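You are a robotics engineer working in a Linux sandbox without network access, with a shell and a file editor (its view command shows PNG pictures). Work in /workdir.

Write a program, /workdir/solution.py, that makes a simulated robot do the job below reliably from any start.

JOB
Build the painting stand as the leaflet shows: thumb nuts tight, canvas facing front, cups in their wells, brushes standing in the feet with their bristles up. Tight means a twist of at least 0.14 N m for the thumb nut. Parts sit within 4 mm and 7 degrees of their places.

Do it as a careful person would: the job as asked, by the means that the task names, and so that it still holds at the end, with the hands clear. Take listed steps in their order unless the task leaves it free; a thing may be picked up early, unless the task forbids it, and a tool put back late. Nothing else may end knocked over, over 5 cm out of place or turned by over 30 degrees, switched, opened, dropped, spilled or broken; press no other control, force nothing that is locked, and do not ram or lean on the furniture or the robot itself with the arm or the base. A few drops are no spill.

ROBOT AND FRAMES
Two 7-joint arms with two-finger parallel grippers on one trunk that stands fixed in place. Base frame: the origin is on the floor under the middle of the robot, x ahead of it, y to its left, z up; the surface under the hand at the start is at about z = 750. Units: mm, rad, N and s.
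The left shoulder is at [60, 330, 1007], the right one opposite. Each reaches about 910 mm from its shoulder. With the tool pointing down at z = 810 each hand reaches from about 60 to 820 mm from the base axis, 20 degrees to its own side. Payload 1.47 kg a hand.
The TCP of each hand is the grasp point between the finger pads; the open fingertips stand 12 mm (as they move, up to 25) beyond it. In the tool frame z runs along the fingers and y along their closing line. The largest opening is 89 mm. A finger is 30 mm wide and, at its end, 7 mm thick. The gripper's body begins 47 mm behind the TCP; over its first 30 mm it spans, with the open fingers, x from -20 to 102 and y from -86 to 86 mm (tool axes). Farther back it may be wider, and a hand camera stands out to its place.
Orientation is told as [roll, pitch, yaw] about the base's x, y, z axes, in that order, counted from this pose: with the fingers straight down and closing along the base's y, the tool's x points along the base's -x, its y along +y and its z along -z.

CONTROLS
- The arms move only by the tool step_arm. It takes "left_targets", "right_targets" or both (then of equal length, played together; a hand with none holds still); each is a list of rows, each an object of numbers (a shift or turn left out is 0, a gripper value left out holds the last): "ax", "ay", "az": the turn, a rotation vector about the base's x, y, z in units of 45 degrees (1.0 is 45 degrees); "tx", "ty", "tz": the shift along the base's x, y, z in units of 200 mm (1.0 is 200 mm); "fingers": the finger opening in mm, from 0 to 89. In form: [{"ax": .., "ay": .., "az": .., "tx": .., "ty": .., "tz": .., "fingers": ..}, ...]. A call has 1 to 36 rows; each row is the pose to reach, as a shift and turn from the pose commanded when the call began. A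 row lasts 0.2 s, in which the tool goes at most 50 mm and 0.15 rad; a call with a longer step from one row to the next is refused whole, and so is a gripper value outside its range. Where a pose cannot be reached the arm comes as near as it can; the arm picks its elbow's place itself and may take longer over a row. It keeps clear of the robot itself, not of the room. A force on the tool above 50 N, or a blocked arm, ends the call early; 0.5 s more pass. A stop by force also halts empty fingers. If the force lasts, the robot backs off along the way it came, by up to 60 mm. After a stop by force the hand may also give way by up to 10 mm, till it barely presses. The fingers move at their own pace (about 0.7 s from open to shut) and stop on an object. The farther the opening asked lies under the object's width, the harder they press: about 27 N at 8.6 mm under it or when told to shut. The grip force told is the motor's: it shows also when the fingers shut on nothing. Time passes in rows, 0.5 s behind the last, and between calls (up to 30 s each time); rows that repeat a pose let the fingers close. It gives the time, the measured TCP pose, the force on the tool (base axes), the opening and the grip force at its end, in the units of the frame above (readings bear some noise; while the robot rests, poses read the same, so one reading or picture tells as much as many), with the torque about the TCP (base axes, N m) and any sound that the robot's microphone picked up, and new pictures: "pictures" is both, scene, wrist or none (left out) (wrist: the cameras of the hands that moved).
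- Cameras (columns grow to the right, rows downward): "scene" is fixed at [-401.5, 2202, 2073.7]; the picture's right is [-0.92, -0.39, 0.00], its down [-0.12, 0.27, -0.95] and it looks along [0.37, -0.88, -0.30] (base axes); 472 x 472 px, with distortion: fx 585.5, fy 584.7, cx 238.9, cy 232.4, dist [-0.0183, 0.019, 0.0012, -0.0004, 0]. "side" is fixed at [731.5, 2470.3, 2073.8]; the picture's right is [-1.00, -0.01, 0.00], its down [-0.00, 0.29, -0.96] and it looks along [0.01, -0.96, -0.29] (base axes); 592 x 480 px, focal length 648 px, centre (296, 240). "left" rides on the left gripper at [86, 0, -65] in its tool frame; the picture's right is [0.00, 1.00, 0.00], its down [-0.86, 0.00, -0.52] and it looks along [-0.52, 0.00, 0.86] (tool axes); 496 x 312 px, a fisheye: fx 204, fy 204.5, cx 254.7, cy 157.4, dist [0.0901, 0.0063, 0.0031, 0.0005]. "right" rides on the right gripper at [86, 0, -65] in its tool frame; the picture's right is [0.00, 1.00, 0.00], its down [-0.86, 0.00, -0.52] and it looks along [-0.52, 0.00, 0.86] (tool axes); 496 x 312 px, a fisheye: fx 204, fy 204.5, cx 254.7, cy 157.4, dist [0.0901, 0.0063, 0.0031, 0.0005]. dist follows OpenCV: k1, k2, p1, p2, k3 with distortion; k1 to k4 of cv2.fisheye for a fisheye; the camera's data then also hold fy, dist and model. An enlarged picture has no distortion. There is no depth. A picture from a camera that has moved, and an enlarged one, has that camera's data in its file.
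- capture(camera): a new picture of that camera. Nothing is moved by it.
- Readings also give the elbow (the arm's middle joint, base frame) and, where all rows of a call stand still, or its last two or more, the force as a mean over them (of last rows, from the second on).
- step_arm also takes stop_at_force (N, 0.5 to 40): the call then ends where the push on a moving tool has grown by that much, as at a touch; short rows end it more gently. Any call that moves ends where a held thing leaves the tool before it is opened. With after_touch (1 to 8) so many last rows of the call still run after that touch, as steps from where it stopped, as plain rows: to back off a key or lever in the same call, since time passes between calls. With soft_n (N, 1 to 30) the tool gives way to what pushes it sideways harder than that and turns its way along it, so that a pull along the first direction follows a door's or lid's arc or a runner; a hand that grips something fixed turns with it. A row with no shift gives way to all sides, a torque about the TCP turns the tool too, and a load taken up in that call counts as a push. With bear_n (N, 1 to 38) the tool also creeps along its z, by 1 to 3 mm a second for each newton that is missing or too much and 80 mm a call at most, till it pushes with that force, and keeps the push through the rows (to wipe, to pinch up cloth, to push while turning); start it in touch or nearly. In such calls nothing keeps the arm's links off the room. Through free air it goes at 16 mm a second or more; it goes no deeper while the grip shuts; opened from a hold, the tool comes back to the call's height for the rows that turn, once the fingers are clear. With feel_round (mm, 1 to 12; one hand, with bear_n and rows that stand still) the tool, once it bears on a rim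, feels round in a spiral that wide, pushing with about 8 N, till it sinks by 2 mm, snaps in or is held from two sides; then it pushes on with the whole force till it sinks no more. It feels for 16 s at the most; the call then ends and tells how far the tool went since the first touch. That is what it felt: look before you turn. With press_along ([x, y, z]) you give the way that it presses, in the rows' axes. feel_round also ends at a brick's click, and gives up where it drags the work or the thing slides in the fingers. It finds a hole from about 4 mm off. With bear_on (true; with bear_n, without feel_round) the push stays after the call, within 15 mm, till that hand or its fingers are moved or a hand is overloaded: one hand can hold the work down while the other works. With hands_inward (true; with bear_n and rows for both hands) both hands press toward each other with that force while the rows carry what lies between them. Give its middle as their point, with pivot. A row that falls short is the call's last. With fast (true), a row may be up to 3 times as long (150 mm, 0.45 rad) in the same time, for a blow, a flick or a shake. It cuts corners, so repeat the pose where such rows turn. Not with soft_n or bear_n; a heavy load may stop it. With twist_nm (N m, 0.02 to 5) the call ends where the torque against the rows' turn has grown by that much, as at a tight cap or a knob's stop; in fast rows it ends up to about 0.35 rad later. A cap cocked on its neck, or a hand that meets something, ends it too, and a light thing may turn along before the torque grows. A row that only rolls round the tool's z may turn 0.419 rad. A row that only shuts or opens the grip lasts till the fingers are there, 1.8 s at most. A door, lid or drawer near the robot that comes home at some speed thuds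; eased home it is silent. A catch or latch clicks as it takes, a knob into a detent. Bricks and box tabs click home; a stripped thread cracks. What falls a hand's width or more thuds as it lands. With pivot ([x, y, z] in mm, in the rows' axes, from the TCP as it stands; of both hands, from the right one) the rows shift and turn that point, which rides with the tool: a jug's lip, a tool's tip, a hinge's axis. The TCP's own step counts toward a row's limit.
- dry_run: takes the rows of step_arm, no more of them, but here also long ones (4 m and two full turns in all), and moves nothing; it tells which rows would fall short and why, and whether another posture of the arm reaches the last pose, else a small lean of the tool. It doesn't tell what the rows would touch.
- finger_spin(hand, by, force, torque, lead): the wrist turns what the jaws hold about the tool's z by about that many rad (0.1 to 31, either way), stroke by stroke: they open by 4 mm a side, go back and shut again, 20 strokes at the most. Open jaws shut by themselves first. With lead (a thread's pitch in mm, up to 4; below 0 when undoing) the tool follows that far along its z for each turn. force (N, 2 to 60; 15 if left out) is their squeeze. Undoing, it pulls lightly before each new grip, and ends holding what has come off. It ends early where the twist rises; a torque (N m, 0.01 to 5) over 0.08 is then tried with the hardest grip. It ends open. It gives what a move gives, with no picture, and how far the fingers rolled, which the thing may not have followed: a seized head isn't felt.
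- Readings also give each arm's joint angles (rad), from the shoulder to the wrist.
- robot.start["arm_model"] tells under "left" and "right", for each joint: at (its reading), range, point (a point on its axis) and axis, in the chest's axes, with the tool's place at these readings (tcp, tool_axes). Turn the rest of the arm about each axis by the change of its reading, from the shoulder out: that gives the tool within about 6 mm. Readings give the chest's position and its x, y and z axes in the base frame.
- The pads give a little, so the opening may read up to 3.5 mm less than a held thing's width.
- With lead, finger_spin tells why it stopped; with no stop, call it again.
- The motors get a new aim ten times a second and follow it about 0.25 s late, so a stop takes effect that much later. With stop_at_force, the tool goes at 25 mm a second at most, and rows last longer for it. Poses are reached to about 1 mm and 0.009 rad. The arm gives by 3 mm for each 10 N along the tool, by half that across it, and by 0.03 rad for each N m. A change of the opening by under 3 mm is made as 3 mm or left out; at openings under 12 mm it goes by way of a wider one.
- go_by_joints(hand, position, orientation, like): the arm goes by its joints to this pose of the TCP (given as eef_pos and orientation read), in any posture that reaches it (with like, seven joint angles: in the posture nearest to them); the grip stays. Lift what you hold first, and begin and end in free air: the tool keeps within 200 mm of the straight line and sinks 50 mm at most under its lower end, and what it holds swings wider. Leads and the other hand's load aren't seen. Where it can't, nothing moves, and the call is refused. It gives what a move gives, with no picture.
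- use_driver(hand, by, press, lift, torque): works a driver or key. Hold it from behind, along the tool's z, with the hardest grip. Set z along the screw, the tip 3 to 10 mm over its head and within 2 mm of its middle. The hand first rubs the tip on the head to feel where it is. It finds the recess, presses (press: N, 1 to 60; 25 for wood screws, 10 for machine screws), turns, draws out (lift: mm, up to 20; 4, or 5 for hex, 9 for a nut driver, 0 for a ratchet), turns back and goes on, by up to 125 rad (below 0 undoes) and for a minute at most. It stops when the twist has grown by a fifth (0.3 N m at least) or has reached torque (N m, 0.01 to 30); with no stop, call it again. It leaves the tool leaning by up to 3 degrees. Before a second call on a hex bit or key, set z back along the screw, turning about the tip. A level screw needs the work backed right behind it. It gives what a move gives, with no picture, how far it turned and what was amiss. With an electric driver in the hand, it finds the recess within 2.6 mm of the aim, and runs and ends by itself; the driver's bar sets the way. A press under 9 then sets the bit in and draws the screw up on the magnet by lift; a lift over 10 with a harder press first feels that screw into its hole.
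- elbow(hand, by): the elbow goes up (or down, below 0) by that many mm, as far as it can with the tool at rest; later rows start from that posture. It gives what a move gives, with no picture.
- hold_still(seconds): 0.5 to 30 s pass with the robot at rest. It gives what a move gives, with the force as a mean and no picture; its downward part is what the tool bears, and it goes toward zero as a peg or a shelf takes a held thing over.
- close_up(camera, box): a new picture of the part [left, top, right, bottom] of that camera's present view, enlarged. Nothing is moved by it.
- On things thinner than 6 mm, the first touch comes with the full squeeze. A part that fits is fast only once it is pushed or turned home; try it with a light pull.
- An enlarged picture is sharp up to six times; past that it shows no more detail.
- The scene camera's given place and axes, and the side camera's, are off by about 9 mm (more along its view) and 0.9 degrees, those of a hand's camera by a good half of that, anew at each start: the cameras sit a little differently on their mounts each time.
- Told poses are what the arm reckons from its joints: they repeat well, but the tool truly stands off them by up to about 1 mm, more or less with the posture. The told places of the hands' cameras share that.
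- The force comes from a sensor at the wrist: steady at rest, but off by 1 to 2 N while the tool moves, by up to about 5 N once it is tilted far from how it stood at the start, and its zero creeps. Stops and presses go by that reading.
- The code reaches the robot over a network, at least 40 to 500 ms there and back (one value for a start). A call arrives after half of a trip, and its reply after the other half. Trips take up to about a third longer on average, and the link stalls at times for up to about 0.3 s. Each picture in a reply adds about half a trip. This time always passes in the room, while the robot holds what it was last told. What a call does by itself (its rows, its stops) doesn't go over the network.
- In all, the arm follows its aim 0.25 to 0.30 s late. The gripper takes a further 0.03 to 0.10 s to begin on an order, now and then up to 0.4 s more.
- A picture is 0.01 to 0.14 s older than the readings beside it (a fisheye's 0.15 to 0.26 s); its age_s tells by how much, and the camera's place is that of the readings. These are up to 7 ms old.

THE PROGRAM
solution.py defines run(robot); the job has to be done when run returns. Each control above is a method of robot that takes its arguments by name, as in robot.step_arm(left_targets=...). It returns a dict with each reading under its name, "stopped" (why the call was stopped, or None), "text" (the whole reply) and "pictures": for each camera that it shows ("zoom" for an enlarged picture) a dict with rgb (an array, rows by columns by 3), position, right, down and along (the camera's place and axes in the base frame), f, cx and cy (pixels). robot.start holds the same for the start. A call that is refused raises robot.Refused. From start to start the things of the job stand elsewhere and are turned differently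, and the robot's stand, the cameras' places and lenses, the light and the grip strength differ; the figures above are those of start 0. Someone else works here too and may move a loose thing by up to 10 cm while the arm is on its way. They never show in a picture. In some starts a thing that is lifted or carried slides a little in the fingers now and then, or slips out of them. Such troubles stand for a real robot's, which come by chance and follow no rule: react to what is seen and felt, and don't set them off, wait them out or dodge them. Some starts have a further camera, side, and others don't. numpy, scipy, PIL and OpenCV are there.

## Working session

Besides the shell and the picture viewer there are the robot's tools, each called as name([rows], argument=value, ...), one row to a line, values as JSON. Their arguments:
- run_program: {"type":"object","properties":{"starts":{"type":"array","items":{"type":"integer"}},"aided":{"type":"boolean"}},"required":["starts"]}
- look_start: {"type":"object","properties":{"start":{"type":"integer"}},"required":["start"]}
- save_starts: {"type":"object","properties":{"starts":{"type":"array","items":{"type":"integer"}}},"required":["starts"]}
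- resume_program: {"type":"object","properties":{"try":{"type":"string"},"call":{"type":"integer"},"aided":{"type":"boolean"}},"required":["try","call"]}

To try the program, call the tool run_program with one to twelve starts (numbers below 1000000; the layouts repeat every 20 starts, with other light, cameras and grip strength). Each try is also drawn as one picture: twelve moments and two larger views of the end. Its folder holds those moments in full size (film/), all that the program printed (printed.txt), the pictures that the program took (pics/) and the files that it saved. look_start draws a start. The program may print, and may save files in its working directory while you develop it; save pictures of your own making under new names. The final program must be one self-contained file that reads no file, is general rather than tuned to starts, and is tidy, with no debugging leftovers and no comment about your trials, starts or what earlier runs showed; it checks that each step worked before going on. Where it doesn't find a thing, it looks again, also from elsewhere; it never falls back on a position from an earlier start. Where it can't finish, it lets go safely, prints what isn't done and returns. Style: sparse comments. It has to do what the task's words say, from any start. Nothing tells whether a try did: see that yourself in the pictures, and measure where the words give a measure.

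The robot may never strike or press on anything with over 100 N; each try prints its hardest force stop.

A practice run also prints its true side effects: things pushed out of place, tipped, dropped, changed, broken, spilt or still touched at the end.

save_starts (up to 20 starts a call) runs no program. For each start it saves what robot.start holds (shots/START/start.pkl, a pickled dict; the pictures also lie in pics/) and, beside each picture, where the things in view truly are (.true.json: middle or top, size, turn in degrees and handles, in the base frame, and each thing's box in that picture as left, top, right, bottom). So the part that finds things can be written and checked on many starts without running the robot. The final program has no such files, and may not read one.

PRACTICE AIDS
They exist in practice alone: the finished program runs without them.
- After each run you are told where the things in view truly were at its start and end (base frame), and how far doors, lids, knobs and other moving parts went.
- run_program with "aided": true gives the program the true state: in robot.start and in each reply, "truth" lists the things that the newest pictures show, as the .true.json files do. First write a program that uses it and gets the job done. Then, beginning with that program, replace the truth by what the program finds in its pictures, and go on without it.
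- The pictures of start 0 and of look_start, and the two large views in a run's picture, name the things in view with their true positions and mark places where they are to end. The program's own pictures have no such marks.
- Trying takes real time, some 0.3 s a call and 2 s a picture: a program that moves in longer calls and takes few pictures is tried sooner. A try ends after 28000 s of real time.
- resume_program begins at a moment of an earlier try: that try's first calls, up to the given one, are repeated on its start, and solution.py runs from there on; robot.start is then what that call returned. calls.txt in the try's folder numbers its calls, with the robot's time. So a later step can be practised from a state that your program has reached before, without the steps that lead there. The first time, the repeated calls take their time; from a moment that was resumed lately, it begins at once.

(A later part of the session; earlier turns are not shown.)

```bash
cd /workdir && cat src/40_kin.py src/45_arm.py src/50_plan.py
```

```text
# ---------------------------------------------------------------- arms

TOOL_DOWN = np.diag([-1.0, 1.0, -1.0])
CAMERA = pose((86.4, 0, -64.5), turn(-31.1 * DEG * Y) @ np.c_[Y, -X, Z])
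OPEN = 89.0


def tip_of(width):
    """How far the fingertips stand beyond the TCP; they swing on links of 55 mm."""
    return 12 + np.sqrt(55 ** 2 - (width / 2 - 9) ** 2) - 42


def finger_boxes(width, sweep=0.0):
    """The fingers at that opening, with all that they sweep as they open farther by so much."""
    tip, pad, w = tip_of(np.clip(18, width, width + sweep)), width / 2, (width + sweep) / 2
    spans = [((-15.5, 15.5), (pad, w + 7.5), (tip - 10, tip)), ((-15.5, 15.5), (pad, w + 14), (tip - 39, tip - 9)),
             ((-15.5, 15.5), (min(w + 1, 30), w + 22), (tip - 68, tip - 39)), ((-9, 9), (w + 10, w + 43), (tip - 100, tip - 54))]
    return Boxes.spans(*[(x, (side * y[0], side * y[1]), z) for x, y, z in spans for side in (-1, 1)])


PALM = (Boxes.spans(((-27, 27), (-52, 52), (-90, -46)), ((-37, 37), (-50, 56), (-175, -90)),
                    ((-57, -30), (-17, 17), (-118, -81)))
        + Boxes([(0, 0, -15)], [(13, 13, 13)]).at(CAMERA) + Boxes([(58, 0, -106)], [(34, 6, 6)], [turn(-32 * DEG * Y)]))


def hand_boxes(width, sweep=0.0):
    return finger_boxes(width, sweep) + PALM


def blind_boxes(width):
    """What the hand hides from its own camera."""
    return finger_boxes(width).grown(0.5) + PALM[[0]]


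def placed(boxes, poses):
    """The boxes at each of many poses."""
    R = poses[:, :3, :3]
    return Boxes(boxes.centre @ R.transpose(0, 2, 1) + poses[:, None, :3, 3], np.tile(boxes.half, (len(poses), 1)),
                 (R[:, None] @ boxes.axes).reshape(-1, 3, 3))


def gaps_at(boxes, poses, obstacles, limit=30.0):
    """Per pose and box, the distance to the obstacles."""
    return np.concatenate([placed(boxes, poses[i:i + 100]).gaps(obstacles, limit) for i in range(0, len(poses), 100)]
                          + [np.zeros(0)]).reshape(len(poses), len(boxes))


class Chain:
    """Kinematics of one arm, for many postures at once."""

    RADII = np.array([65, 65, 65, 65, 72, 66, 58, 56, 56, 58, 62, 68, 56, 44, 42, 42.0])
    EASY = np.array([0.7, -0.3, -0.3, 2.0, 0.0, 1.3, 0.0])

    def __init__(self, model, chest):
        self.at = np.array(model['at'])
        self.low, self.high = np.array(model['range']).T
        self.low[5], self.high[5], self.high[3] = max(self.low[5], -1.3), min(self.high[5], 2.6), min(self.high[3], 2.95)
        self.point = apply(chest, model['point'])
        self.axis = unit(model['axis']) @ chest[:3, :3].T
        self.home = chest @ pose(model['tcp'], np.array(model['tool_axes']).T)
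        self.skew = cross(np.eye(3)[None], self.axis[:, None])

    def forward(self, q):
        d = (np.atleast_2d(q) - self.at)[..., None, None]
        turns = np.eye(3) + np.sin(d) * self.skew + (1 - np.cos(d)) * (self.skew @ self.skew)
        R, t = np.tile(np.eye(3), (len(d), 1, 1)), np.zeros((len(d), 3))
        points, axes = np.empty((2, len(d), 7, 3))
        for j in range(7):
            points[:, j], axes[:, j] = R @ self.point[j] + t, R @ self.axis[j]
            R = R @ turns[:, j]
            t = points[:, j] - R @ self.point[j]
        T = np.tile(np.eye(4), (len(d), 1, 1))
        T[:, :3, :3], T[:, :3, 3] = R @ self.home[:3, :3], R @ self.home[:3, 3] + t
        return T, points, axes

    def spheres(self, q):
        """Tool poses, and the centres of spheres that cover the links."""
        T, p, a = self.forward(q)
        shoulder, upper, elbow, wrist = p[:, 0], p[:, 2], p[:, 3], p[:, 4]
        fore = wrist + a[:, 4] * ((elbow - wrist) * a[:, 4]).sum(1, keepdims=True)
        back = [T[:, :3, 3] - d * T[:, :3, 2] for d in (255, 220, 190)]
        return T, np.stack([shoulder + s * (upper - shoulder) for s in (0, 0.3, 0.6, 0.9)] + [elbow]
                           + [fore + s * (wrist - fore) for s in np.linspace(0, 1, 7)] + [(wrist + back[0]) / 2] + back, 1)

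    def jacobian(self, q):
        T, p, a = self.forward(q)
        return T, np.concatenate([cross(a, T[:, None, :3, 3] - p) / 300, a], 2).transpose(0, 2, 1)

    def solve(self, goals, q, steps=30, ease=0.0):
        """Postures for the goals, from q on by least motion; ease also relaxes them."""
        q = np.array(q, float)
        for step in range(steps + 1):
            T, J = self.jacobian(q)
            error = np.c_[(goals[:, :3, 3] - T[:, :3, 3]) / 300,
                          Rotation.from_matrix(goals[:, :3, :3] @ T[:, :3, :3].transpose(0, 2, 1)).as_rotvec()]
            if step == steps or (not ease and norm(error).max() < 1e-3):
                break
            drift = np.zeros_like(q)
            if ease and step < steps - 4:
                drift = np.clip(-ease * (self.strain(q + 1e-4, False) - self.strain(q, False)) / 1e-4, -0.2, 0.2)
            rest = error - (J @ drift[..., None])[..., 0]
            change = drift + (J.transpose(0, 2, 1) @ np.linalg.solve(
                J @ J.transpose(0, 2, 1) + 2e-3 * np.eye(6), rest[..., None]))[..., 0]
            q = np.clip(q + change / np.maximum(np.abs(change).max(1, keepdims=True) / 0.5, 1), self.low, self.high)
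        return q, norm(error) < 4e-3

    def strain(self, q, total=True):
        room = np.minimum(q - self.low, self.high - q)
        each = 3 * np.exp(-room / 0.18) + (q - self.EASY) ** 2 * (0.06, 0.1, 0.1, 0.03, 0.04, 0.05, 0)
        return each.sum(-1) if total else each

    def postures(self, goals, near):
        """Several postures for each goal, with their costs."""
        seeds = [near] + [np.r_[arm, wrist, roll] for arm in ((0.7, -0.3, -0.3, 2.0), (0.0, 0.6, -0.9, 1.6))
                          for wrist in ((0, 1.3), (1.3, 1.0), (-1.3, 1.0), (0, -0.5)) for roll in (-1.7, 1.7)]
        q, ok = self.solve(np.repeat(goals, len(seeds), 0), np.tile(seeds, (len(goals), 1)), 32, 0.6)
        agility = np.linalg.svd(self.jacobian(q)[1], compute_uv=False)[:, -1]
        cost = np.where(ok, self.strain(q) + np.maximum(0.3 / (agility + 0.01) - 1.2, 0), np.inf)
        return q.reshape(len(goals), -1, 7), cost.reshape(len(goals), -1)

    def follow(self, poses, q):
        """The postures that rows through these poses would lead to from each q, and whether they do."""
        path, good = [], np.ones(len(q), bool)
        for T in poses:
            q, ok = self.solve(np.broadcast_to(T, (len(q), 4, 4)), q, 8)
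            good &= ok & (np.minimum(q - self.low, self.high - q).min(1) > 0.1)
            path.append(q)
        return np.stack(path, 1), good


def between(A, B, step=30.0, swing=0.13):
    """Poses from A (left out) to B."""
    twist = twist_between(A, B)
    count = int(max(np.ceil(norm(twist[:3]) / step), np.ceil(norm(twist[3:]) / swing), 1))
    return [nudged(A, twist * (k + 1) / count) for k in range(count)]


def through(poses, step=30.0):
    return [T for A, B in zip(poses, poses[1:]) for T in between(A, B, step)]


def raised(T, by):
    return pose(by * Z) @ T


class Trouble(Exception):
    """A step did not work out; the message says how."""


class NoWay(Trouble):
    pass


def row_for(A, B, fingers=None):
    twist = twist_between(A, B)
    row = dict(zip(('tx', 'ty', 'tz', 'ax', 'ay', 'az'), np.r_[twist[:3] / 200, twist[3:] / (45 * DEG)].tolist()))
    return row if fingers is None else row | {'fingers': float(np.clip(fingers, 0, OPEN))}


class Arm:
    """One arm: its last readings, the pose that it was last told, and what it holds."""

    def __init__(self, rig, name, start):
        self.rig, self.name = rig, name
        self.side = 1 if name == 'left' else -1
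        self.chain = Chain(start['arm_model'][name], pose(start['chest position'], np.array(start['chest axes']).T))
        self.eye, self.lens = Eye(), start['pictures'][name]
        self.load = self.hold = self.station = None
        self.read(start)
        self.aim = self.T.copy()

    def read(self, reply):
        def get(key):
            return np.array(reply[f'{self.name}_{key}'], float)
        self.T = pose(get('eef_pos'), Rotation.from_euler('xyz', get('orientation')).as_matrix() @ TOOL_DOWN)
        self.q, self.width = get('joint angles'), float(get('width'))
        self.force, self.torque = get('wrist_force'), get('ft_torque')
        if self.load:
            self.load.T = self.T @ self.hold

    @property
    def other(self):
        return self.rig.arms[1 - self.rig.arms.index(self)]

    @property
    def boxes(self):
        return hand_boxes(self.width) + (self.load.kind.solid.at(self.hold) if self.load else Boxes())

    def ask(self, control, **arguments):
        robot = self.rig.robot
        try:
            return getattr(robot, control)(**arguments)
        except robot.Refused as refusal:
            raise Trouble(f'{control} was refused: {refusal}') from None

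    def call(self, control, **arguments):
        reply = self.ask(control, **arguments)
        for arm in self.rig.arms:
            arm.read(reply)
        self.station = None
        return reply

    def rows(self, poses, fingers=None, **options):
        """Plays the poses; gives why that was stopped, or None."""
        poses = through([self.aim, *poses], 45)
        for first in range(0, len(poses), 36):
            piece = poses[first:first + 36]
            rows = [row_for(self.aim, T, fingers) for T in piece]
            reply = self.call('step_arm', **{f'{self.name}_targets': rows}, **options)
            if reply['stopped']:
                self.aim = self.T.copy()
                return reply['stopped']
            self.aim = raised(piece[-1], (self.T[2, 3] - piece[-1][2, 3]) * ('bear_n' in options))
        return None

    def move(self, T, step=30.0, **options):
        return self.rows(between(self.aim, T, step), **options)

    def shift(self, T, **options):
        """A fine move to T that also makes up for much of the arm's present miss."""
        return self.move(nudged(T, np.repeat((0.5, 1), 3) * twist_between(self.T, self.aim)), **options)

    def grip(self, opening):
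        self.rows([self.aim], fingers=opening)

    def rest(self, seconds=0.5):
        self.call('hold_still', seconds=seconds)

    def swing(self, q):
        T = self.chain.forward(q)[0][0]
        angles = Rotation.from_matrix(T[:3, :3] @ TOOL_DOWN).as_euler('xyz')
        try:
            reply = self.call('go_by_joints', hand=self.name, position=T[:3, 3].tolist(), orientation=angles.tolist(),
                              like=q.tolist())
        except Trouble:
            if np.abs(q - self.q).max() > 0.35:
                return self.swing((q + self.q) / 2) or self.swing(q)
            return self.move(T, 20)
        self.aim = self.T.copy() if reply['stopped'] else T
        return reply['stopped']

    def view(self, picture):
        if self.station is None:
            self.station = Station(self.eye, camera_pose(picture), blind_boxes(self.width).at(self.T))
        return View(picture, self.station)

    def whole_view(self):
        self.rest()
        return self.view(self.ask('capture', camera=self.name)['pictures'][self.name])

    def zoom(self, middle, half):
        size = np.array(self.lens['rgb'].shape[1::-1])
        half = np.clip(half, size[0] / 12, size[1] / 2)
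        middle = np.clip(middle, half, size - half)
        box = np.r_[middle - half, middle + half].round().astype(int).tolist()
        return self.view(self.ask('close_up', camera=self.name, box=box)['pictures']['zoom'])

    def close_ups(self, *groups):
        """A close-up of each group of points that is in view."""
        if self.station is None:
            self.rest()
        whole, views = View(self.lens, Station(self.eye, self.T @ CAMERA, Boxes())), []
        for points in groups:
            uv = whole.project(points)
            uv = uv[whole.inside(uv, -20)]
            if len(uv):
                views.append(self.zoom((uv.min(0) + uv.max(0)) / 2, np.ptp(uv, axis=0).max() / 2 + 4))
        return views


# ---------------------------------------------------------------- planning

LIFT, HOVER, GAPE = 40.0, 20.0, 10.0


class Part:
    """A part where it was last seen. It is sure if no other way of lying suits the pictures."""

    def __init__(self, kind, T):
        self.kind, self.T, self.lift = kind, T, LIFT
        self.built = self.flat = self.sure = self.inspected = False
        self.failed, self.home, self.hosts = [], None, []

    def found_at(self, body):
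        self.T, self.flat, self.sure = body.T, body.flat, is_sure(body)

    @property
    def boxes(self):
        return self.kind.solid.at(self.T)

    @property
    def place(self):
        return self.T[:3, 3]


class Room:
    """All that one arm has to keep clear of. The other arm counts at the given postures."""

    def __init__(self, arm, without=(), postures=None):
        self.arm, other = arm, arm.other
        self.things = Boxes.join([arm.rig.fixed, arm.rig.props]
                                 + [p.boxes for p in arm.rig.parts if p not in without and p is not arm.load])
        self.boxes, self.balls, self.radii = self.things, np.zeros((0, 3)), np.zeros(0)
        postures = [other.q] if postures is None else postures
        if len(postures):
            poses, balls = other.chain.spheres(np.array(postures))
            self.boxes += placed(other.boxes, poses)
            self.balls, self.radii = balls.reshape(-1, 3), np.tile(Chain.RADII, len(poses))

    def links(self, q):
        """How far the links stay from it all, per posture."""
        balls = self.arm.chain.spheres(q)[1][:, 4:]
        radii = Chain.RADII[4:]
        gap = (self.boxes.distance(balls.reshape(-1, 3)).min(1).reshape(len(balls), -1) - radii).min(1)
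        mutual = norm(balls[:, :, None] - self.balls) - radii[:, None] - self.radii
        return np.minimum(gap, mutual.min((1, 2), initial=99) - 10)

    def gaps(self, q, body):
        """How far the links, and the boxes that ride on the tool, stay from it all and from the arm itself."""
        poses, balls = self.arm.chain.spheres(q)
        local = (balls[:, :11] - poses[:, None, :3, 3]) @ poses[:, :3, :3]
        own = body.distance(local.reshape(-1, 3)).min(1).reshape(len(q), -1) - Chain.RADII[:11] + 10
        gap = np.minimum(np.minimum(self.links(q) - 5, own.min(1)), gaps_at(body, poses, self.boxes).min(1))
        if len(self.balls):
            local = (self.balls - poses[:, None, :3, 3]) @ poses[:, :3, :3]
            theirs = body.distance(local.reshape(-1, 3)).min(1).reshape(len(q), -1) - self.radii - 8
            gap = np.minimum(gap, theirs.min(1))
        return gap


def route(arm, goal, room, margin):
    """Postures that lead to the goal by straight moves of the joints, or None. Away from its ends it keeps the margin."""
    chain, body = arm.chain, arm.boxes
    ends = np.array([arm.q, goal])
    ends_at = chain.forward(ends)[0]
    end_gaps = room.gaps(ends, body)
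    reach = norm(body.corners()).max()
    low = np.minimum(ends_at[:, :2, 3].min(0) - 30, arm.rig.middle[:2] - (150, 450))
< truncated lines 341-353 >
...) for A, B in zip(poses, poses[1:])))
        q = np.linspace(a, b, int(length / 14) + 3)[1:-1]
        return all(clear(part).all() for part in (q[2::5], q) if len(part))

    nodes, known = ends, {}
    random = np.random.default_rng(0)
    for scatter in (0, 0.15, 0.35, 0.7, None):
        cost = np.abs((nodes[:, None] - nodes) * (1, 1, 1, 1, 0.7, 0.7, 0.5)).max(2) + 0.25 * norm(nodes[:, None] - nodes) + 0.6
        for _ in range(250):
            for (i, j), good in known.items():
                if not good:
                    cost[i, j] = cost[j, i] = 0
            before = dijkstra(cost, indices=1, return_predecessors=True)[1]
            if before[0] < 0:
                break
            path = [0]
            while path[-1] != 1:
                path.append(before[path[-1]])
            for edge in zip(path, path[1:]):
                if edge not in known:
                    known[edge] = passable(*nodes[list(edge)])
                if not known[edge]:
                    break
            else:
                return list(nodes[path[1:]])
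        if scatter is None:
            return None
        q = np.r_[np.repeat(np.linspace(arm.q, goal, 5), 8, 0), np.repeat(ends, 12, 0)]
        q += scatter * random.normal(size=q.shape) * np.repeat((1, 0.3), (40, 24))[:, None]
        poses = chain.forward(q)[0]
        poses[:40, :3, 3] += np.tile([(0, 0, 40), (0, 0, 90), (0, 0, 160), (-30, 0, 240), (-70, 0, 40), (-90, 0, 140),
                                      (-30, 110 * arm.side, 60), (-60, 200 * arm.side, 150)], (5, 1))
        poses[40:, :3, 3] += random.normal(size=(24, 3)) * 35 + 30 * (Z - poses[40:, :3, 2])
        q = np.clip(chain.solve(poses, q, 8)[0], chain.low + 0.1, chain.high - 0.1)
        nodes = np.r_[nodes, q[clear(q)]]


def travel(arm, goal):
    room = Room(arm)
    path = route(arm, goal, room, 20) or route(arm, goal, room, 8)
    if path is None:
        raise NoWay(f'the {arm.name} arm finds no free way')
    for q in path:
        pieces = int(np.abs((q - arm.q) * (1, 1, 1, 1, 0.7, 0.7, 0.35)).max() / 1.0) + 1
        for stop in np.linspace(arm.q, q, pieces + 1)[1:]:
            if why := arm.swing(stop):
                raise Trouble(f'the {arm.name} arm was stopped on its way: {why}')


def reachable(arm, poses, room, near):
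    """For each pose the postures that keep the links clear, with their costs."""
    q, cost = arm.chain.postures(poses, near)
    found = np.isfinite(cost)
    if found.any():
        gap = room.links(q[found])
        cost[found] += np.where(gap > 12, np.maximum(40 - gap, 0) / 30, np.inf)
    return q, cost


def strides(q, near):
    return np.abs(q - near) @ (0.25, 0.25, 0.2, 0.2, 0.15, 0.15, 0.06)


def sphere_of_eyes(elevations, distances, step=22.5):
    return np.array([d * np.array([np.cos(e) * np.cos(a), np.cos(e) * np.sin(a), np.sin(e)])
                     for d in distances for e in np.array(elevations) * DEG for a in np.arange(0, 360, step) * DEG])


def vantages(arm, spot, eyes, costs, room, sights=None):
    """Postures, best first, that put the camera at one of the eyes and show the spot."""
    order = np.argsort(costs)[:70]
    poses, total = [], []
    for k in order[np.isfinite(costs[order])]:
        along = unit(spot - eyes[k])
        right = unit(cross(Z, along))
        for roll in (0, 35, -35, 80, -80, 180):
            for dip in (0, -22):
                camera = np.c_[right, cross(along, right), along] @ turn(roll * DEG * Z) @ turn(dip * DEG * X)
                poses.append(pose(eyes[k], camera) @ inv(CAMERA))
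                total.append(costs[k] + 0.002 * abs(roll) + 0.005 * abs(dip))
    if not poses:
        return
    poses, total = np.array(poses), np.array(total)
    total += 0.6 * angle(poses[:, :3, 2], -Z) ** 2
    body = hand_boxes(OPEN)
    found = []
    for batch in np.array_split(np.argsort(total), len(total) // 40 + 1):
        batch = batch[gaps_at(body, poses[batch], room.boxes).min(1) > 18]
        if sights is not None:
            batch = [k for k in batch if blind_boxes(OPEN).at(poses[k]).hides(sights, apply(poses[k], CAMERA[:3, 3])).mean() < 0.3]
        if len(batch):
            q, cost = reachable(arm, poses[batch], room, arm.q)
            cost += strides(q, arm.q)
            best = cost.argmin(1)
            q, cost = q[np.arange(len(q)), best], 0.5 * cost.min(1) + total[batch]
            found += [(c, p) for c, p, gap in zip(cost, q, room.gaps(q, body)) if np.isfinite(c) and gap > 12]
        if len(found) >= 16:
            yield from (p for _, p in sorted(found, key=lambda f: f[0]))
            found = []
    yield from (p for _, p in sorted(found, key=lambda f: f[0]))


def in_sight(part, spots, radius, eyes, blind):
    """Per eye, how much of the part's edges near the spots is in view."""
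    amounts = []
    for eye in eyes:
        P, _, out, weight, kind = part.kind.seen_from(apply(inv(part.T), eye), 600)
        P = apply(part.T, P + 0.3 * out)
        near = norm(P[:, None] - spots).min(1) < radius
        amounts.append((weight * np.where(kind == 1, 0.3, 1))[near][~blind.hides(P[near], eye)].sum())
    return np.array(amounts)


def grid_on(faces, axis, spacing, most):
    """Points in the middle plane of a pinch."""
    points = []
    for centre, half in zip(faces.centre, faces.half):
        counts = [1 if k == axis else int(min(2 * h / spacing, most)) // 2 * 2 + 1 for k, h in enumerate(half)]
        points += [centre + half * p for p in itertools.product(*[(2 * np.arange(n) + 1) / n - 1 for n in counts])]
    return np.array(points)


@functools.cache
def grasps_of(kind):
    """Tool poses in the part's frame, with widths, middles of the touch, and costs."""
    found = []
    for axis, faces in kind.pinches:
        across, u, v = np.roll(np.eye(3), -axis, 0)
        width = 2 * faces.half[0, axis]
        patch, sites = grid_on(faces, axis, 1.5, 70), grid_on(faces, axis, 10, 24)
        patch = patch[::len(patch) // 1200 * 2 + 1]
        if len(sites) > 45:
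            sites = grid_on(faces, axis, 18, 8)
        for t in np.arange(0, 360, 7.5 if len(sites) < 10 else 15) * DEG:
            along = np.cos(t) * u + np.sin(t) * v
            side = cross(across, along)
            offsets = [deep * along + wide * side for deep in (-6, -3, 0, 0.9, 1.5, 2.7, 6, 10, 14)
                       for wide in ((0, -6, 6, -11, 11) if width == 26 and kind.round else (0,))]
            tips = (sites[:, None] + offsets).reshape(-1, 3)
            depth, aside = (tips @ along)[:, None] - patch @ along, (tips @ side)[:, None] - patch @ side
            touch = (depth > 0) & (depth < 30) & (np.abs(aside) < 15)
            count = touch.sum(1) + 1e-9
            middle = touch @ patch / count[:, None]
            lever = np.sqrt(np.maximum(touch @ norm(patch) ** 2 / count - norm(middle) ** 2, 0.01))
            bite, lopsided = (touch * depth).sum(1) / count, np.abs((touch * aside).sum(1)) / count
            cost = 4 / lever + 3 / (bite + 0.01) + (lopsided / 11) ** 2
            good = (count > 2) & (bite > 1.3)
            for k in np.nonzero(good & (cost < cost[good].min(initial=9) + 2))[0]:
                found += [(pose(tips[k] - tip_of(width) * along, np.c_[cross(s * across, along), s * across, along]),
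                           width, middle[k], cost[k] + 0.5 * kind.weight * norm(middle[k]) / lever[k]) for s in (1, -1)]
    poses, widths, middles, costs = (np.array(c) for c in zip(*found))
    free = gaps_at(PALM, poses, kind.solid, 8).min(1) > 6
    for width in np.unique(widths):
        free[widths == width] &= gaps_at(finger_boxes(width + 6)[:4], poses[widths == width], kind.solid, 3).min(1) > 1.7
    return poses[free], widths[free], middles[free], costs[free]


def hand_costs(poses, widths, boxes):
    """What it costs to have the open hand this close to the boxes; endless where it would touch."""
    costs = np.zeros(len(poses))
    for width in np.unique(widths):
        which = np.nonzero(widths == width)[0]
        body = hand_boxes(width, GAPE)
        for some, least, fine in ((slice(0, 2), 1.2, 4.0), (slice(2, 4), 1.5, 5.0), (slice(4, None), 4.0, 14.0)):
            which = which[np.isfinite(costs[which])]
            gap = gaps_at(body[some], poses[which], boxes, fine).min(1, initial=fine)
            costs[which] += np.where(gap > least, ((fine - gap) / (fine - least)) ** 2, np.inf)
    return costs


def leaning(frames, grasps):
    """Per pose of the part and per grasp, what the hand's lean costs."""
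    tilt = np.arccos(np.clip(-frames[:, 2, :3] @ grasps[:, :3, 2].T, -1, 1))
    roll = np.abs(frames[:, 2, :3] @ grasps[:, :3, 1].T)
    return np.where((tilt < 91 * DEG) & (roll < 0.98), 0.7 * tilt ** 2 + 4 * roll ** 2 + 3 * (roll > 0.75), np.inf)


class Plan:
    """How one arm takes a part and brings it to a goal that it nears from above by the stroke.
    With a giver, the other arm's plan, it takes the part from that arm."""

    def __init__(self, arm, part, start, grasp, width, goal, stroke):
        self.arm, self.part, self.start, self.grasp = arm, part, start, grasp
        self.width, self.goal, self.stroke = width, goal, stroke
        self.pick = self.pick_way = self.put = self.put_way = self.cost = self.giver = None

    @property
    def shut(self):
        return max(self.width - 9, 0)

    def can_pick(self, room):
        at = self.start @ self.grasp
        self.pick_way = self.way_out(room, self.start, self.part.lift)
        if self.pick_way is not None:
            self.pick = posture_for(room, [pose(self.pick_way) @ at, at, raised(at, self.part.lift)], self.arm.q)
        return self.pick is not None

    def can_put(self, room, near):
        at = self.goal @ self.grasp
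        self.put, self.put_way = None, self.way_out(room, self.goal, self.stroke + HOVER)
        if self.put_way is not None:
            hover = pose(self.goal[:3, :3] @ self.part.kind.aside) @ raised(at, self.stroke + HOVER)
            self.put = posture_for(room, [hover, raised(at, self.stroke), at, pose(self.put_way) @ at], near)
        return self.put is not None

    def way_out(self, room, T, rise):
        """A shift that takes the open hand clear of the part at T, if the hand can also rise with it from there."""
        at = T @ self.grasp
        sweep = np.array([at] + between(at, raised(at, rise), 15))
        if not np.isfinite(hand_costs(sweep, np.full(len(sweep), self.width), room.things)).all():
            return None
        back = -at[:3, 2]
        shifts = [45 * unit(w) for w in (back, back + Z, Z, back * (1, 1, 0) + 0.3 * Z, back * (1, 1, 0) + 1e-3 * Z)]
        poses = np.array([pose(s * shift) @ at for shift in shifts for s in (0.2, 0.45, 0.7, 1)])
        gaps = gaps_at(hand_boxes(self.width + GAPE), poses, room.things + self.part.kind.solid.at(T), 10)
        gaps = gaps.min(1).reshape(len(shifts), -1)
        good = np.nonzero((gaps.min(1) > 1.6) & (gaps[:, -1] > 5.5))[0]
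        return shifts[good[np.argmax(gaps[good, -1] - 0.3 * good)]] if len(good) else None


def best_plan(rig, part, goal, stroke=0.0, spots=np.zeros((1, 3))):
    """The best plan to bring the part to the goal, which is a seat if it has a stroke; or None."""
    kind = part.kind
    grasps, widths, middles, base = grasps_of(kind)
    turns = np.array(kind.turns)
    rooms = [Room(arm, [part], []) for arm in rig.arms]
    things = rooms[0].things
    ends = [part.T @ turns, goal @ turns]
    costs = [leaning(frames, grasps) for frames in ends]
    if stroke:
        held = turns[:, None] @ grasps
        ways = (spots.mean(0) - (held @ CAMERA)[..., :3, 3])[..., None, :] @ (held @ CAMERA)[..., :3, :3]
        unseen = np.abs(np.arctan2(ways[..., 0, 1], ways[..., 0, 2])) > 38 * DEG
        costs[1] += kind.fancy(held, middles @ turns[:, :3, :3].transpose(0, 2, 1)) + 1.5 * unseen
    tilt_bound = base + costs[0].min(0) + costs[1].min(0)
    for frames, cost, lifts in zip(ends, costs, ((0,), np.linspace(0, stroke, int(stroke / 45) + 2))):
        for lift in lifts:
            hopeful = base + costs[0].min(0) + costs[1].min(0) < min(tilt_bound.min() + 12, 99)
            i, g = np.nonzero(np.isfinite(cost) & hopeful)
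            near = things[things.distance(frames[:, :3, 3]).min(0) < 330]
            cost[i, g] += hand_costs(raised(frames[i] @ grasps[g], lift), widths[g], near) * (0.3 if lift else 1)
            cost[:, ~hopeful] = np.inf
    bound = base + costs[0].min(0) + costs[1].min(0)
    options = []
    for arm, room in zip(rig.arms, rooms):
        totals = []
        for frames, cost in zip(ends, costs):
            i, g = np.nonzero(np.isfinite(cost + bound))
            total = np.full(cost.shape, np.inf)
            if len(i):
                order = np.argsort(cost[i, g] + bound[g])
                i, g = i[order], g[order]
                poses = frames[i] @ grasps[g]
                keys = np.c_[poses[:, :3, 1:3].reshape(-1, 6) / 0.3, poses[:, :3, 3] / 90].round()
                _, first, group = np.unique(keys, axis=0, return_index=True, return_inverse=True)
                ease = np.full(len(first), np.inf)
                tried = np.argsort(first)[:110]
                ease[tried] = reachable(arm, poses[first[tried]], room, arm.q)[1].min(1)
                total[i, g] = cost[i, g] + 0.6 * ease[group.ravel()]
                if stroke and frames is ends[1]:
                    total[i, g] += 2 * np.maximum(arm.side * poses[:, 1, 2] + 0.3, 0)
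                for who, T in part.failed:
                    total[i, g] += 1.5 * (who is arm) * ((poses[:, :3, :3] * T[:3, :3]).sum((1, 2)) > 2.8)
            totals.append(total)
        for _ in range(3):
            i, j = totals[0].argmin(0), totals[1].argmin(0)
            total = base + totals[0].min(0) + totals[1].min(0)
            options += [(total[g], room, g, i[g], j[g]) for g in np.argsort(total)[:250] if np.isfinite(total[g])]
            totals[1][j, np.arange(len(j))] = np.inf
    tries = 0
    for cost, room, g, i, j in sorted(options, key=lambda o: o[0])[:700]:
        plan = Plan(room.arm, part, ends[0][i] @ inv(turns[j]), turns[j] @ grasps[g], widths[g], goal, stroke)
        if plan.can_pick(room) and plan.can_put(room, plan.pick):
            plan.cost = cost
            return plan
        tries += plan.pick_way is not None
        if tries > 120:
            break
    return None


def posture_for(room, poses, near):
    """The best posture at the first pose from which rows can follow all the others."""
    arm = room.arm
    q, cost = reachable(arm, poses[0][None], room, near)
    q, cost = q[np.isfinite(cost)], cost[np.isfinite(cost)]
    if not len(q):
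        return None
    path, good = arm.chain.follow(through(poses), q)
    good &= room.links(path.reshape(-1, 7)).reshape(len(q), -1).min(1) > 8
    cost = cost + strides(q, near) + 0.5 * arm.chain.strain(path).max(1)
    return q[np.where(good, cost, np.inf).argmin()] if good.any() else None
```

```bash
cd /workdir && cat src/60_look.py
```

```text
# ---------------------------------------------------------------- looking

class Rig:
    """The robot and what it knows of the room."""

    def __init__(self, robot):
        self.robot = robot
        self.arms = [Arm(self, name, robot.start) for name in HANDS]
        self.parts, self.beam, self.props, self.slides = [], None, Boxes(), 0
        self.fixed = self.bed = self.hiding = self.level = self.middle = self.sheet = None

    def furnish(self, clutter=0.0):
        """Sets out the board, the jig and the leaflet around the beam, and unknown things up to that height.
        Till the leaflet is found, a wide berth behind the board is left for it."""
        self.middle = self.beam.place.copy()
        self.level = pose(self.middle, turn(turn_of(self.beam.T)[2] * Z))
        sheet, wide = (self.level @ pose((158, 50, -BOARD)), 285) if self.sheet is None else (self.sheet, 214)
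        easel = (Boxes.spans(((-2, 30), (-wide, wide), (0, 308))).at(SHEET_LEAN)
                 + Boxes.spans(((2, 210), (-wide, wide), (0, 6)), ((70, 210), (-wide, wide), (0, 110))))
        around = Boxes.spans(((-BOARD_X, BOARD_X), (-BOARD_Y, BOARD_Y), (-30, -TOUCH)), ((-31, 31), (-47, 47), (-5, 12)),
                             ((-25, 25), (-127, 127), (-5, 12)), ((-2000, 2000), (-2000, 2000), (-500, clutter - BOARD - TOUCH)))
        trunk = Boxes.spans(((-80, 60), (-70, 70), (700, 1560)), *[((-10, 130), (y - 70, y + 70), (700, 1000)) for y in (-330, 330)])
        self.fixed = around.at(self.level) + easel.at(sheet) + trunk
        jig = [span for s in (-1, 1) for span in (((s * 25, s * 30), (-45, 45), (-5, 11)), ((-24, 24), (s * 121, s * 126), (-5, 11)))]
        self.bed = self.hiding = Boxes.spans(*jig, ((1 - BOARD_X, BOARD_X - 1), (1 - BOARD_Y, BOARD_Y - 1), (-30, -1.5)),
                                             ((-2000, 2000), (-2000, 2000), (-500, -1.5 - BOARD))).at(self.level)
        if self.sheet is not None:
            self.hiding = self.bed + Boxes.spans(((3, 5), (-208, 208), (8, 298))).at(self.sheet @ SHEET_LEAN)

    def ground(self, spot):
        """The height of the board or the table there."""
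        x, y = apply(inv(self.beam.T), np.r_[spot[:2], self.middle[2]])[:2]
        return self.middle[2] - (0 if abs(x) < BOARD_X and abs(y) < BOARD_Y else BOARD)

    def blind(self, *parts):
        """What can hide these parts."""
        return Boxes.join([self.hiding] + [p.kind.opaque.at(p.T) for p in self.parts if p not in parts])


TABLE, TABLE_X, BOARD, BOARD_X, BOARD_Y = 750.0, 215.0, 12.0, 134.0, 440.0
CLUTTER, TOUCH, LEVEL = 112.0, 0.8, 1e-5
SHEET_LEAN = spin(28 * DEG * Y)
GRID = np.array([(0, 100.4 * k, z) for k in range(-2, 3) for z in range(16, 277, 8)]
                + [(0, y, 13 + 88 * k) for k in range(4) for y in range(-196, 200, 8)])


def open_up(arm):
    """Opens the empty hand as far as there is room, which clears its camera's view."""
    boxes = Room(arm).boxes
    for opening in () if arm.load else (OPEN, 60.0, 40.0):
        if opening > arm.width + 8 and hand_boxes(opening).at(arm.T).gap(boxes) > 5:
            arm.grip(opening)


def park(arm):
    spot = np.array([300, 400 * arm.side, arm.rig.middle[2] + 330])
    if norm(arm.T[:3, 3] - spot) < 30:
        return
    poses = np.array([pose(spot, turn(t * DEG * Z) @ TOOL_DOWN) for t in (0, 60, -60, 120, -120)])
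    q, cost = reachable(arm, poses, Room(arm), arm.q)
    travel(arm, q.reshape(-1, 7)[(cost + 2 * strides(q, arm.q)).argmin()])
    open_up(arm)


def visit(arm, postures):
    """Goes to the first of the postures that a way leads to; tells whether there was one."""
    for q in itertools.islice(postures, 3):
        try:
            travel(arm, q)
            return True
        except NoWay:
            pass
    return False


def camera_axes(azimuth, elevation, roll=0, dip=0):
    """Of a camera that looks from that side and height (degrees), rolled and dipped."""
    a, e = azimuth * DEG, elevation * DEG
    along = -np.array([np.cos(e) * np.cos(a), np.cos(e) * np.sin(a), np.sin(e)])
    right = unit(cross(Z, along))
    return np.c_[right, cross(along, right), along] @ turn(roll * DEG * Z) @ turn(dip * DEG * X), along


def look_from(arm, cameras):
    """Puts the camera at one of these poses, by choice an early one; tells whether it could."""
    room = Room(arm)
    q, cost = reachable(arm, np.array(cameras) @ inv(CAMERA), room, arm.q)
    q, cost = q.reshape(-1, 7), (cost + strides(q, arm.q) + np.arange(len(q))[:, None]).ravel()
    cost[room.gaps(q, arm.boxes) < 30] = np.inf
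    return visit(arm, (q[k] for k in np.argsort(cost) if np.isfinite(cost[k])))


def find_beam(rig):
    """Finds the base beam; gives the arm that saw it best."""
    for spot in (None, (330, 200), (450, 130), (250, 300)):
        found = []
        for arm in rig.arms:
            if spot:
                arm.move(raised(arm.aim, max(TABLE + 380 - arm.aim[2, 3], 0)))
                arm.move(pose((spot[0], spot[1] * arm.side, TABLE + 380), TOOL_DOWN))
            view = arm.whole_view()
            for _, T in Chart([view], TABLE + BOARD + 14, (250, -400), (850, 400)).suggest(KIT['beam'], Z, lambda _: TABLE + BOARD, 4):
                T = T @ spin(np.pi * Z) if T[0, 0] < 0 else T
                beam, *ledges = [settled(KIT[name], T @ F, [view], Boxes(), 9, None, (12, 12, 2, 0.01, 0.01, 0.1)) for name, F in
                                 (('beam', np.eye(4)), ('ledge', pose(7 * Z)), ('ledge', pose(7 * Z, turn(np.pi * Z))))]
                if beam.score > max(0.7, *(ledge.score for ledge in ledges)):
                    found.append((beam.worth, pose(np.r_[beam.T[:2, 3], TABLE + BOARD], turn(turn_of(beam.T)[2] * Z)), arm))
        dev.log('beam', [(round(float(w)), T[:3, 3].round().tolist(), a.name) for w, T, a in found])
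        if found:
            _, T, arm = max(found, key=lambda f: f[0])
            rig.beam = Part(KIT['beam'], T)
            rig.beam.built = True
            rig.parts.append(rig.beam)
            rig.furnish(CLUTTER)
            return arm
    raise Trouble('the base beam is not in sight')


def calibrate(arm):
    """Finds how the camera sits on its mount and how it tints, from views of the beam from many sides."""
    rig = arm.rig
    beam, views = rig.beam, []
    halves = [Boxes.spans(((-24, 24), y, (0, BEAM_TOP))).corners() for y in ((-120, 0), (0, 120))]
    park(arm.other)
    for azimuth, *others in ((180, 85, 0, -20), (180, 35, 0, 0), (110, 40, 0, 0), (90, 88, 0, -20), (180, 70, 180, 0)):
        axes, along = camera_axes(arm.side * azimuth, *others)
        if look_from(arm, [pose(apply(beam.T, BEAM_TOP * Z) - far * along, axes) for far in (210, 250, 290)]):
            views += arm.close_ups(*[apply(beam.T, half) for half in halves])
            body = Body(beam.kind, beam.T, (8, 8, 1, LEVEL, LEVEL, 0.02))
            fit([body], views, rig.blind(beam), 12 if len(views) < 7 else 5, mounts=True)
            beam.T = body.T
            dev.log('calibrate', arm.name, twist_between(np.eye(4), arm.eye.mount) * dev.K, beam.place, body.score)
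    top = apply(beam.T, [(x, y, BEAM_TOP) for x in (-17, -12, 12, 17) for y in range(-80, 81, 10)])
    rgb = np.concatenate([view.sample(uv[view.inside(uv)][None])[0] for view in views
                          for uv in [view.project(top)] if view.inside(uv).any()] + [np.zeros((0, 3))])
    if (rgb[:, 0] < 240).sum() > 20:
        arm.eye.tint = np.median(chroma(rgb[rgb[:, 0] < 240], PAINTS['beech']), 1)
    body = Body(beam.kind, raised(beam.T, TABLE + BOARD - beam.place[2]), (8, 8, 0.5, LEVEL, LEVEL, 0.02))
    traces = fit([body], views, rig.blind(beam), 1.5, (0.4, 0.001), True)
    dev.draw('calibrate', traces, views)
    dev.log('calibrated', arm.name, twist_between(np.eye(4), arm.eye.mount) * dev.K, body.T[:3, 3], turn_of(body.T) * 1e3, body.score, arm.eye.tint)
    if len(views) < 6 or body.score < 0.6:
        raise Trouble(f'the {arm.name} camera could not be lined up on the base beam')
    beam.T = beam.home = body.T
    rig.furnish(CLUTTER)


def place_of_sheet(views, near):
    """The pose of the leaflet's foot at which its printed grid meets the most dark lines, and the share that does."""
    lines = []
    for view in views:
        grey = cv2.GaussianBlur(view.rgb.min(2).astype(np.float32), (0, 0), 0.8)
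        paper = cv2.morphologyEx(grey, cv2.MORPH_CLOSE, np.ones((7, 7)))
        lines.append(np.clip(((paper - grey) / (paper + 30) - 0.03) / 0.06, 0, 1).astype(np.float32))
    for spans, slack in (((45, 130, 0.2), 7), ((9, 9, 0.03), 3)):
        steps = [np.arange(-span, span + 1e-6, slack * size) for span, size in zip(spans, (0.5, 0.5, 0.003))]
        poses = np.array([near @ pose((x, y, 0), turn(yaw * Z)) for x, y, yaw in itertools.product(*steps)])
        wide = [cv2.blur(cv2.dilate(line, np.ones((slack, slack))), (3, 3)) for line in lines]
        shares = []
        for some in np.array_split(poses @ SHEET_LEAN, len(poses) // 300 + 1):
            points = (GRID @ some[:, :3, :3].transpose(0, 2, 1) + some[:, None, :3, 3]).reshape(-1, 3)
            met = [cv2.remap(line, view.project(points).reshape(len(some), -1, 2).astype(np.float32), None, cv2.INTER_LINEAR)
                   for view, line in zip(views, wide)]
            shares += list(np.max(met, 0).mean(1))
        near = poses[np.argmax(shares)]
    return near, max(shares)


def find_leaflet(rig):
    """Finds where the leaflet stands behind the board."""
    near = rig.level @ pose((175, 50, -BOARD))
    grid = apply(near @ SHEET_LEAN, GRID)
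    spot, views = grid.mean(0), []
    eyes = spot + sphere_of_eyes((25, 40), (380,))
    for arm in nearest_first(rig, spot):
        park(arm.other)
        if visit(arm, vantages(arm, spot, eyes, 4 * unit(eyes - spot)[:, 0], Room(arm), grid[::9])):
            views += arm.close_ups(*[around(spot + y * Y, 140) for y in (-140, 0, 140)])
            dev.keep('leaflet', (rig, views))
            sheet, share = place_of_sheet(views, near)
            dev.log('leaflet', twist_between(near, sheet) * dev.K, share)
            if share > 0.45:
                rig.sheet = sheet
                return


def overlook(arm, spot):
    """Views of the table around the spot from straight above; none if the arm can't get there."""
    above = np.r_[spot[:2], arm.rig.middle[2]]
    cameras = [pose(above + shift, camera_axes(180 + yaw * arm.side, 89, 0, -18)[0])
               for shift in ((-20, 0, 430), (-60, 0, 400), (-120, 40 * arm.side, 380)) for yaw in (0, 25)]
    if not look_from(arm, cameras):
        return []
    arm.rest()
    return [arm.zoom(np.array([arm.lens['cx'] + column, row]), 60) for column in (-112, 0, 112) for row in (60, 172)]


def around(spot, radius):
    return spot + radius * np.r_[np.eye(3), -np.eye(3)]


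def nearest_first(rig, spot):
    return sorted(rig.arms, key=lambda arm: norm(arm.chain.point[0] - spot))


def search(rig, kinds, spots, wary=True):
    """Looks from above at one group of spots after another till parts of all these kinds are found; tells whether they
    were. If wary, a doubtful find counts only once a close look bears it out."""
    kinds, sights, phantoms = list(kinds), [], []
    for group in spots:
        for spot in group:
            for arm in nearest_first(rig, spot):
                park(arm.other)
                sights.append(overlook(arm, spot))
                if sights[-1]:
                    break
        dev.keep('survey', (rig, sights))
        least, allowed = FAINT if wary else LIKELY, len(phantoms) + 2
        for body in recognise(kinds, sights, rig):
            part = Part(body.shape, body.T)
            if body.score < least or len(phantoms) == allowed:
                continue
            if (part.kind not in kinds or overlap(part.kind, part.T, [(p.kind, p.T) for p in rig.parts])
                    or any(norm(part.place - b.T[:3, 3]) < 10 and body.score < b.score + 0.1 for b in phantoms)):
                continue
            part.found_at(body)
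            rig.parts.append(part)
            dev.log('found', part.kind.name, part.place, body.T[2, :3], body.score, body.lead / body.count, part.flat, part.sure)
            if wary and not part.sure and not inspect(rig, part):
                rig.parts.remove(part)
                phantoms.append(body)
                continue
            kinds.remove(part.kind)
            if part.flat and part.boxes.corners()[:, 2].min() > rig.middle[2] + part.kind.perch - 3 and not wary:
                rig.props += part.kind.props_at(part.T)
        if not kinds:
            break
    return not kinds


def whole_table(rig):
    return [[rig.middle + (x, y, 0) for x, y in group] for group in (
        ((0, 130), (0, 390), (0, -130), (0, -390)), ((170, -220), (170, -430)), ((170, 430), (-110, 250), (-110, -250)))]


def looks_at(rig, part):
    """Close-ups of a part from one side after another, each chosen to show its outline and its holes anew."""
    spot = part.place.copy()
    eyes = spot + sphere_of_eyes((35, 55, 80), (150 + 0.6 * norm(part.kind.high),))
    rims = apply(part.T, part.kind.table[part.kind.table[:, 13] > 0, :3])
    cost = np.zeros(len(eyes))
    for spots, radius in ((spot[None], 999), (rims, 1.5)) if len(rims) else ((spot[None], 999),):
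        seen = in_sight(part, spots, radius, eyes, rig.blind(part))
        cost -= np.log((seen + 1) / (seen.max() + 1))
    if part.kind.name == 'canvas':
        cost += 2 * unit(eyes - spot) @ part.T[:3, 0]
    for arm in nearest_first(rig, spot):
        park(arm.other)
        while visit(arm, vantages(arm, spot, eyes, cost, Room(arm), part.boxes.corners())):
            yield arm.close_ups(np.r_[part.boxes.corners(), around(spot, 35)])
            way = unit(apply(arm.T, CAMERA[:3, 3]) - spot)
            cost += 4 * np.maximum(unit(eyes - spot) @ way - 0.6, 0)


def close_looks(rig, part, count=2):
    return sum(itertools.islice(looks_at(rig, part), count), [])


def inspect(rig, part):
    """Takes close looks at how a loose part lies, more of them while that is in doubt; tells whether it is there."""
    others, looks, views = Boxes.join(p.kind.opaque.at(p.T) for p in rig.parts if p is not part), looks_at(rig, part), []
    for _ in range(2):
        views += sum(itertools.islice(looks, 2), [])
        body = Finder(rig, views, others, True).best_pose(part.kind, part.T, True)
        dev.keep('inspect', (rig, part, views))
        dev.draw('inspect', body.traces, views)
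        dev.log('inspect', part.kind.name, twist_between(part.T, body.T) * dev.K, body.score, body.lead / (body.count + 1), body.flat, body.T[2, :3])
        if body.score < 0.3 or is_sure(body):
            break
    if body.score > LIKELY:
        part.found_at(body)
        part.sure = part.inspected = True
    return body.score > LIKELY
```

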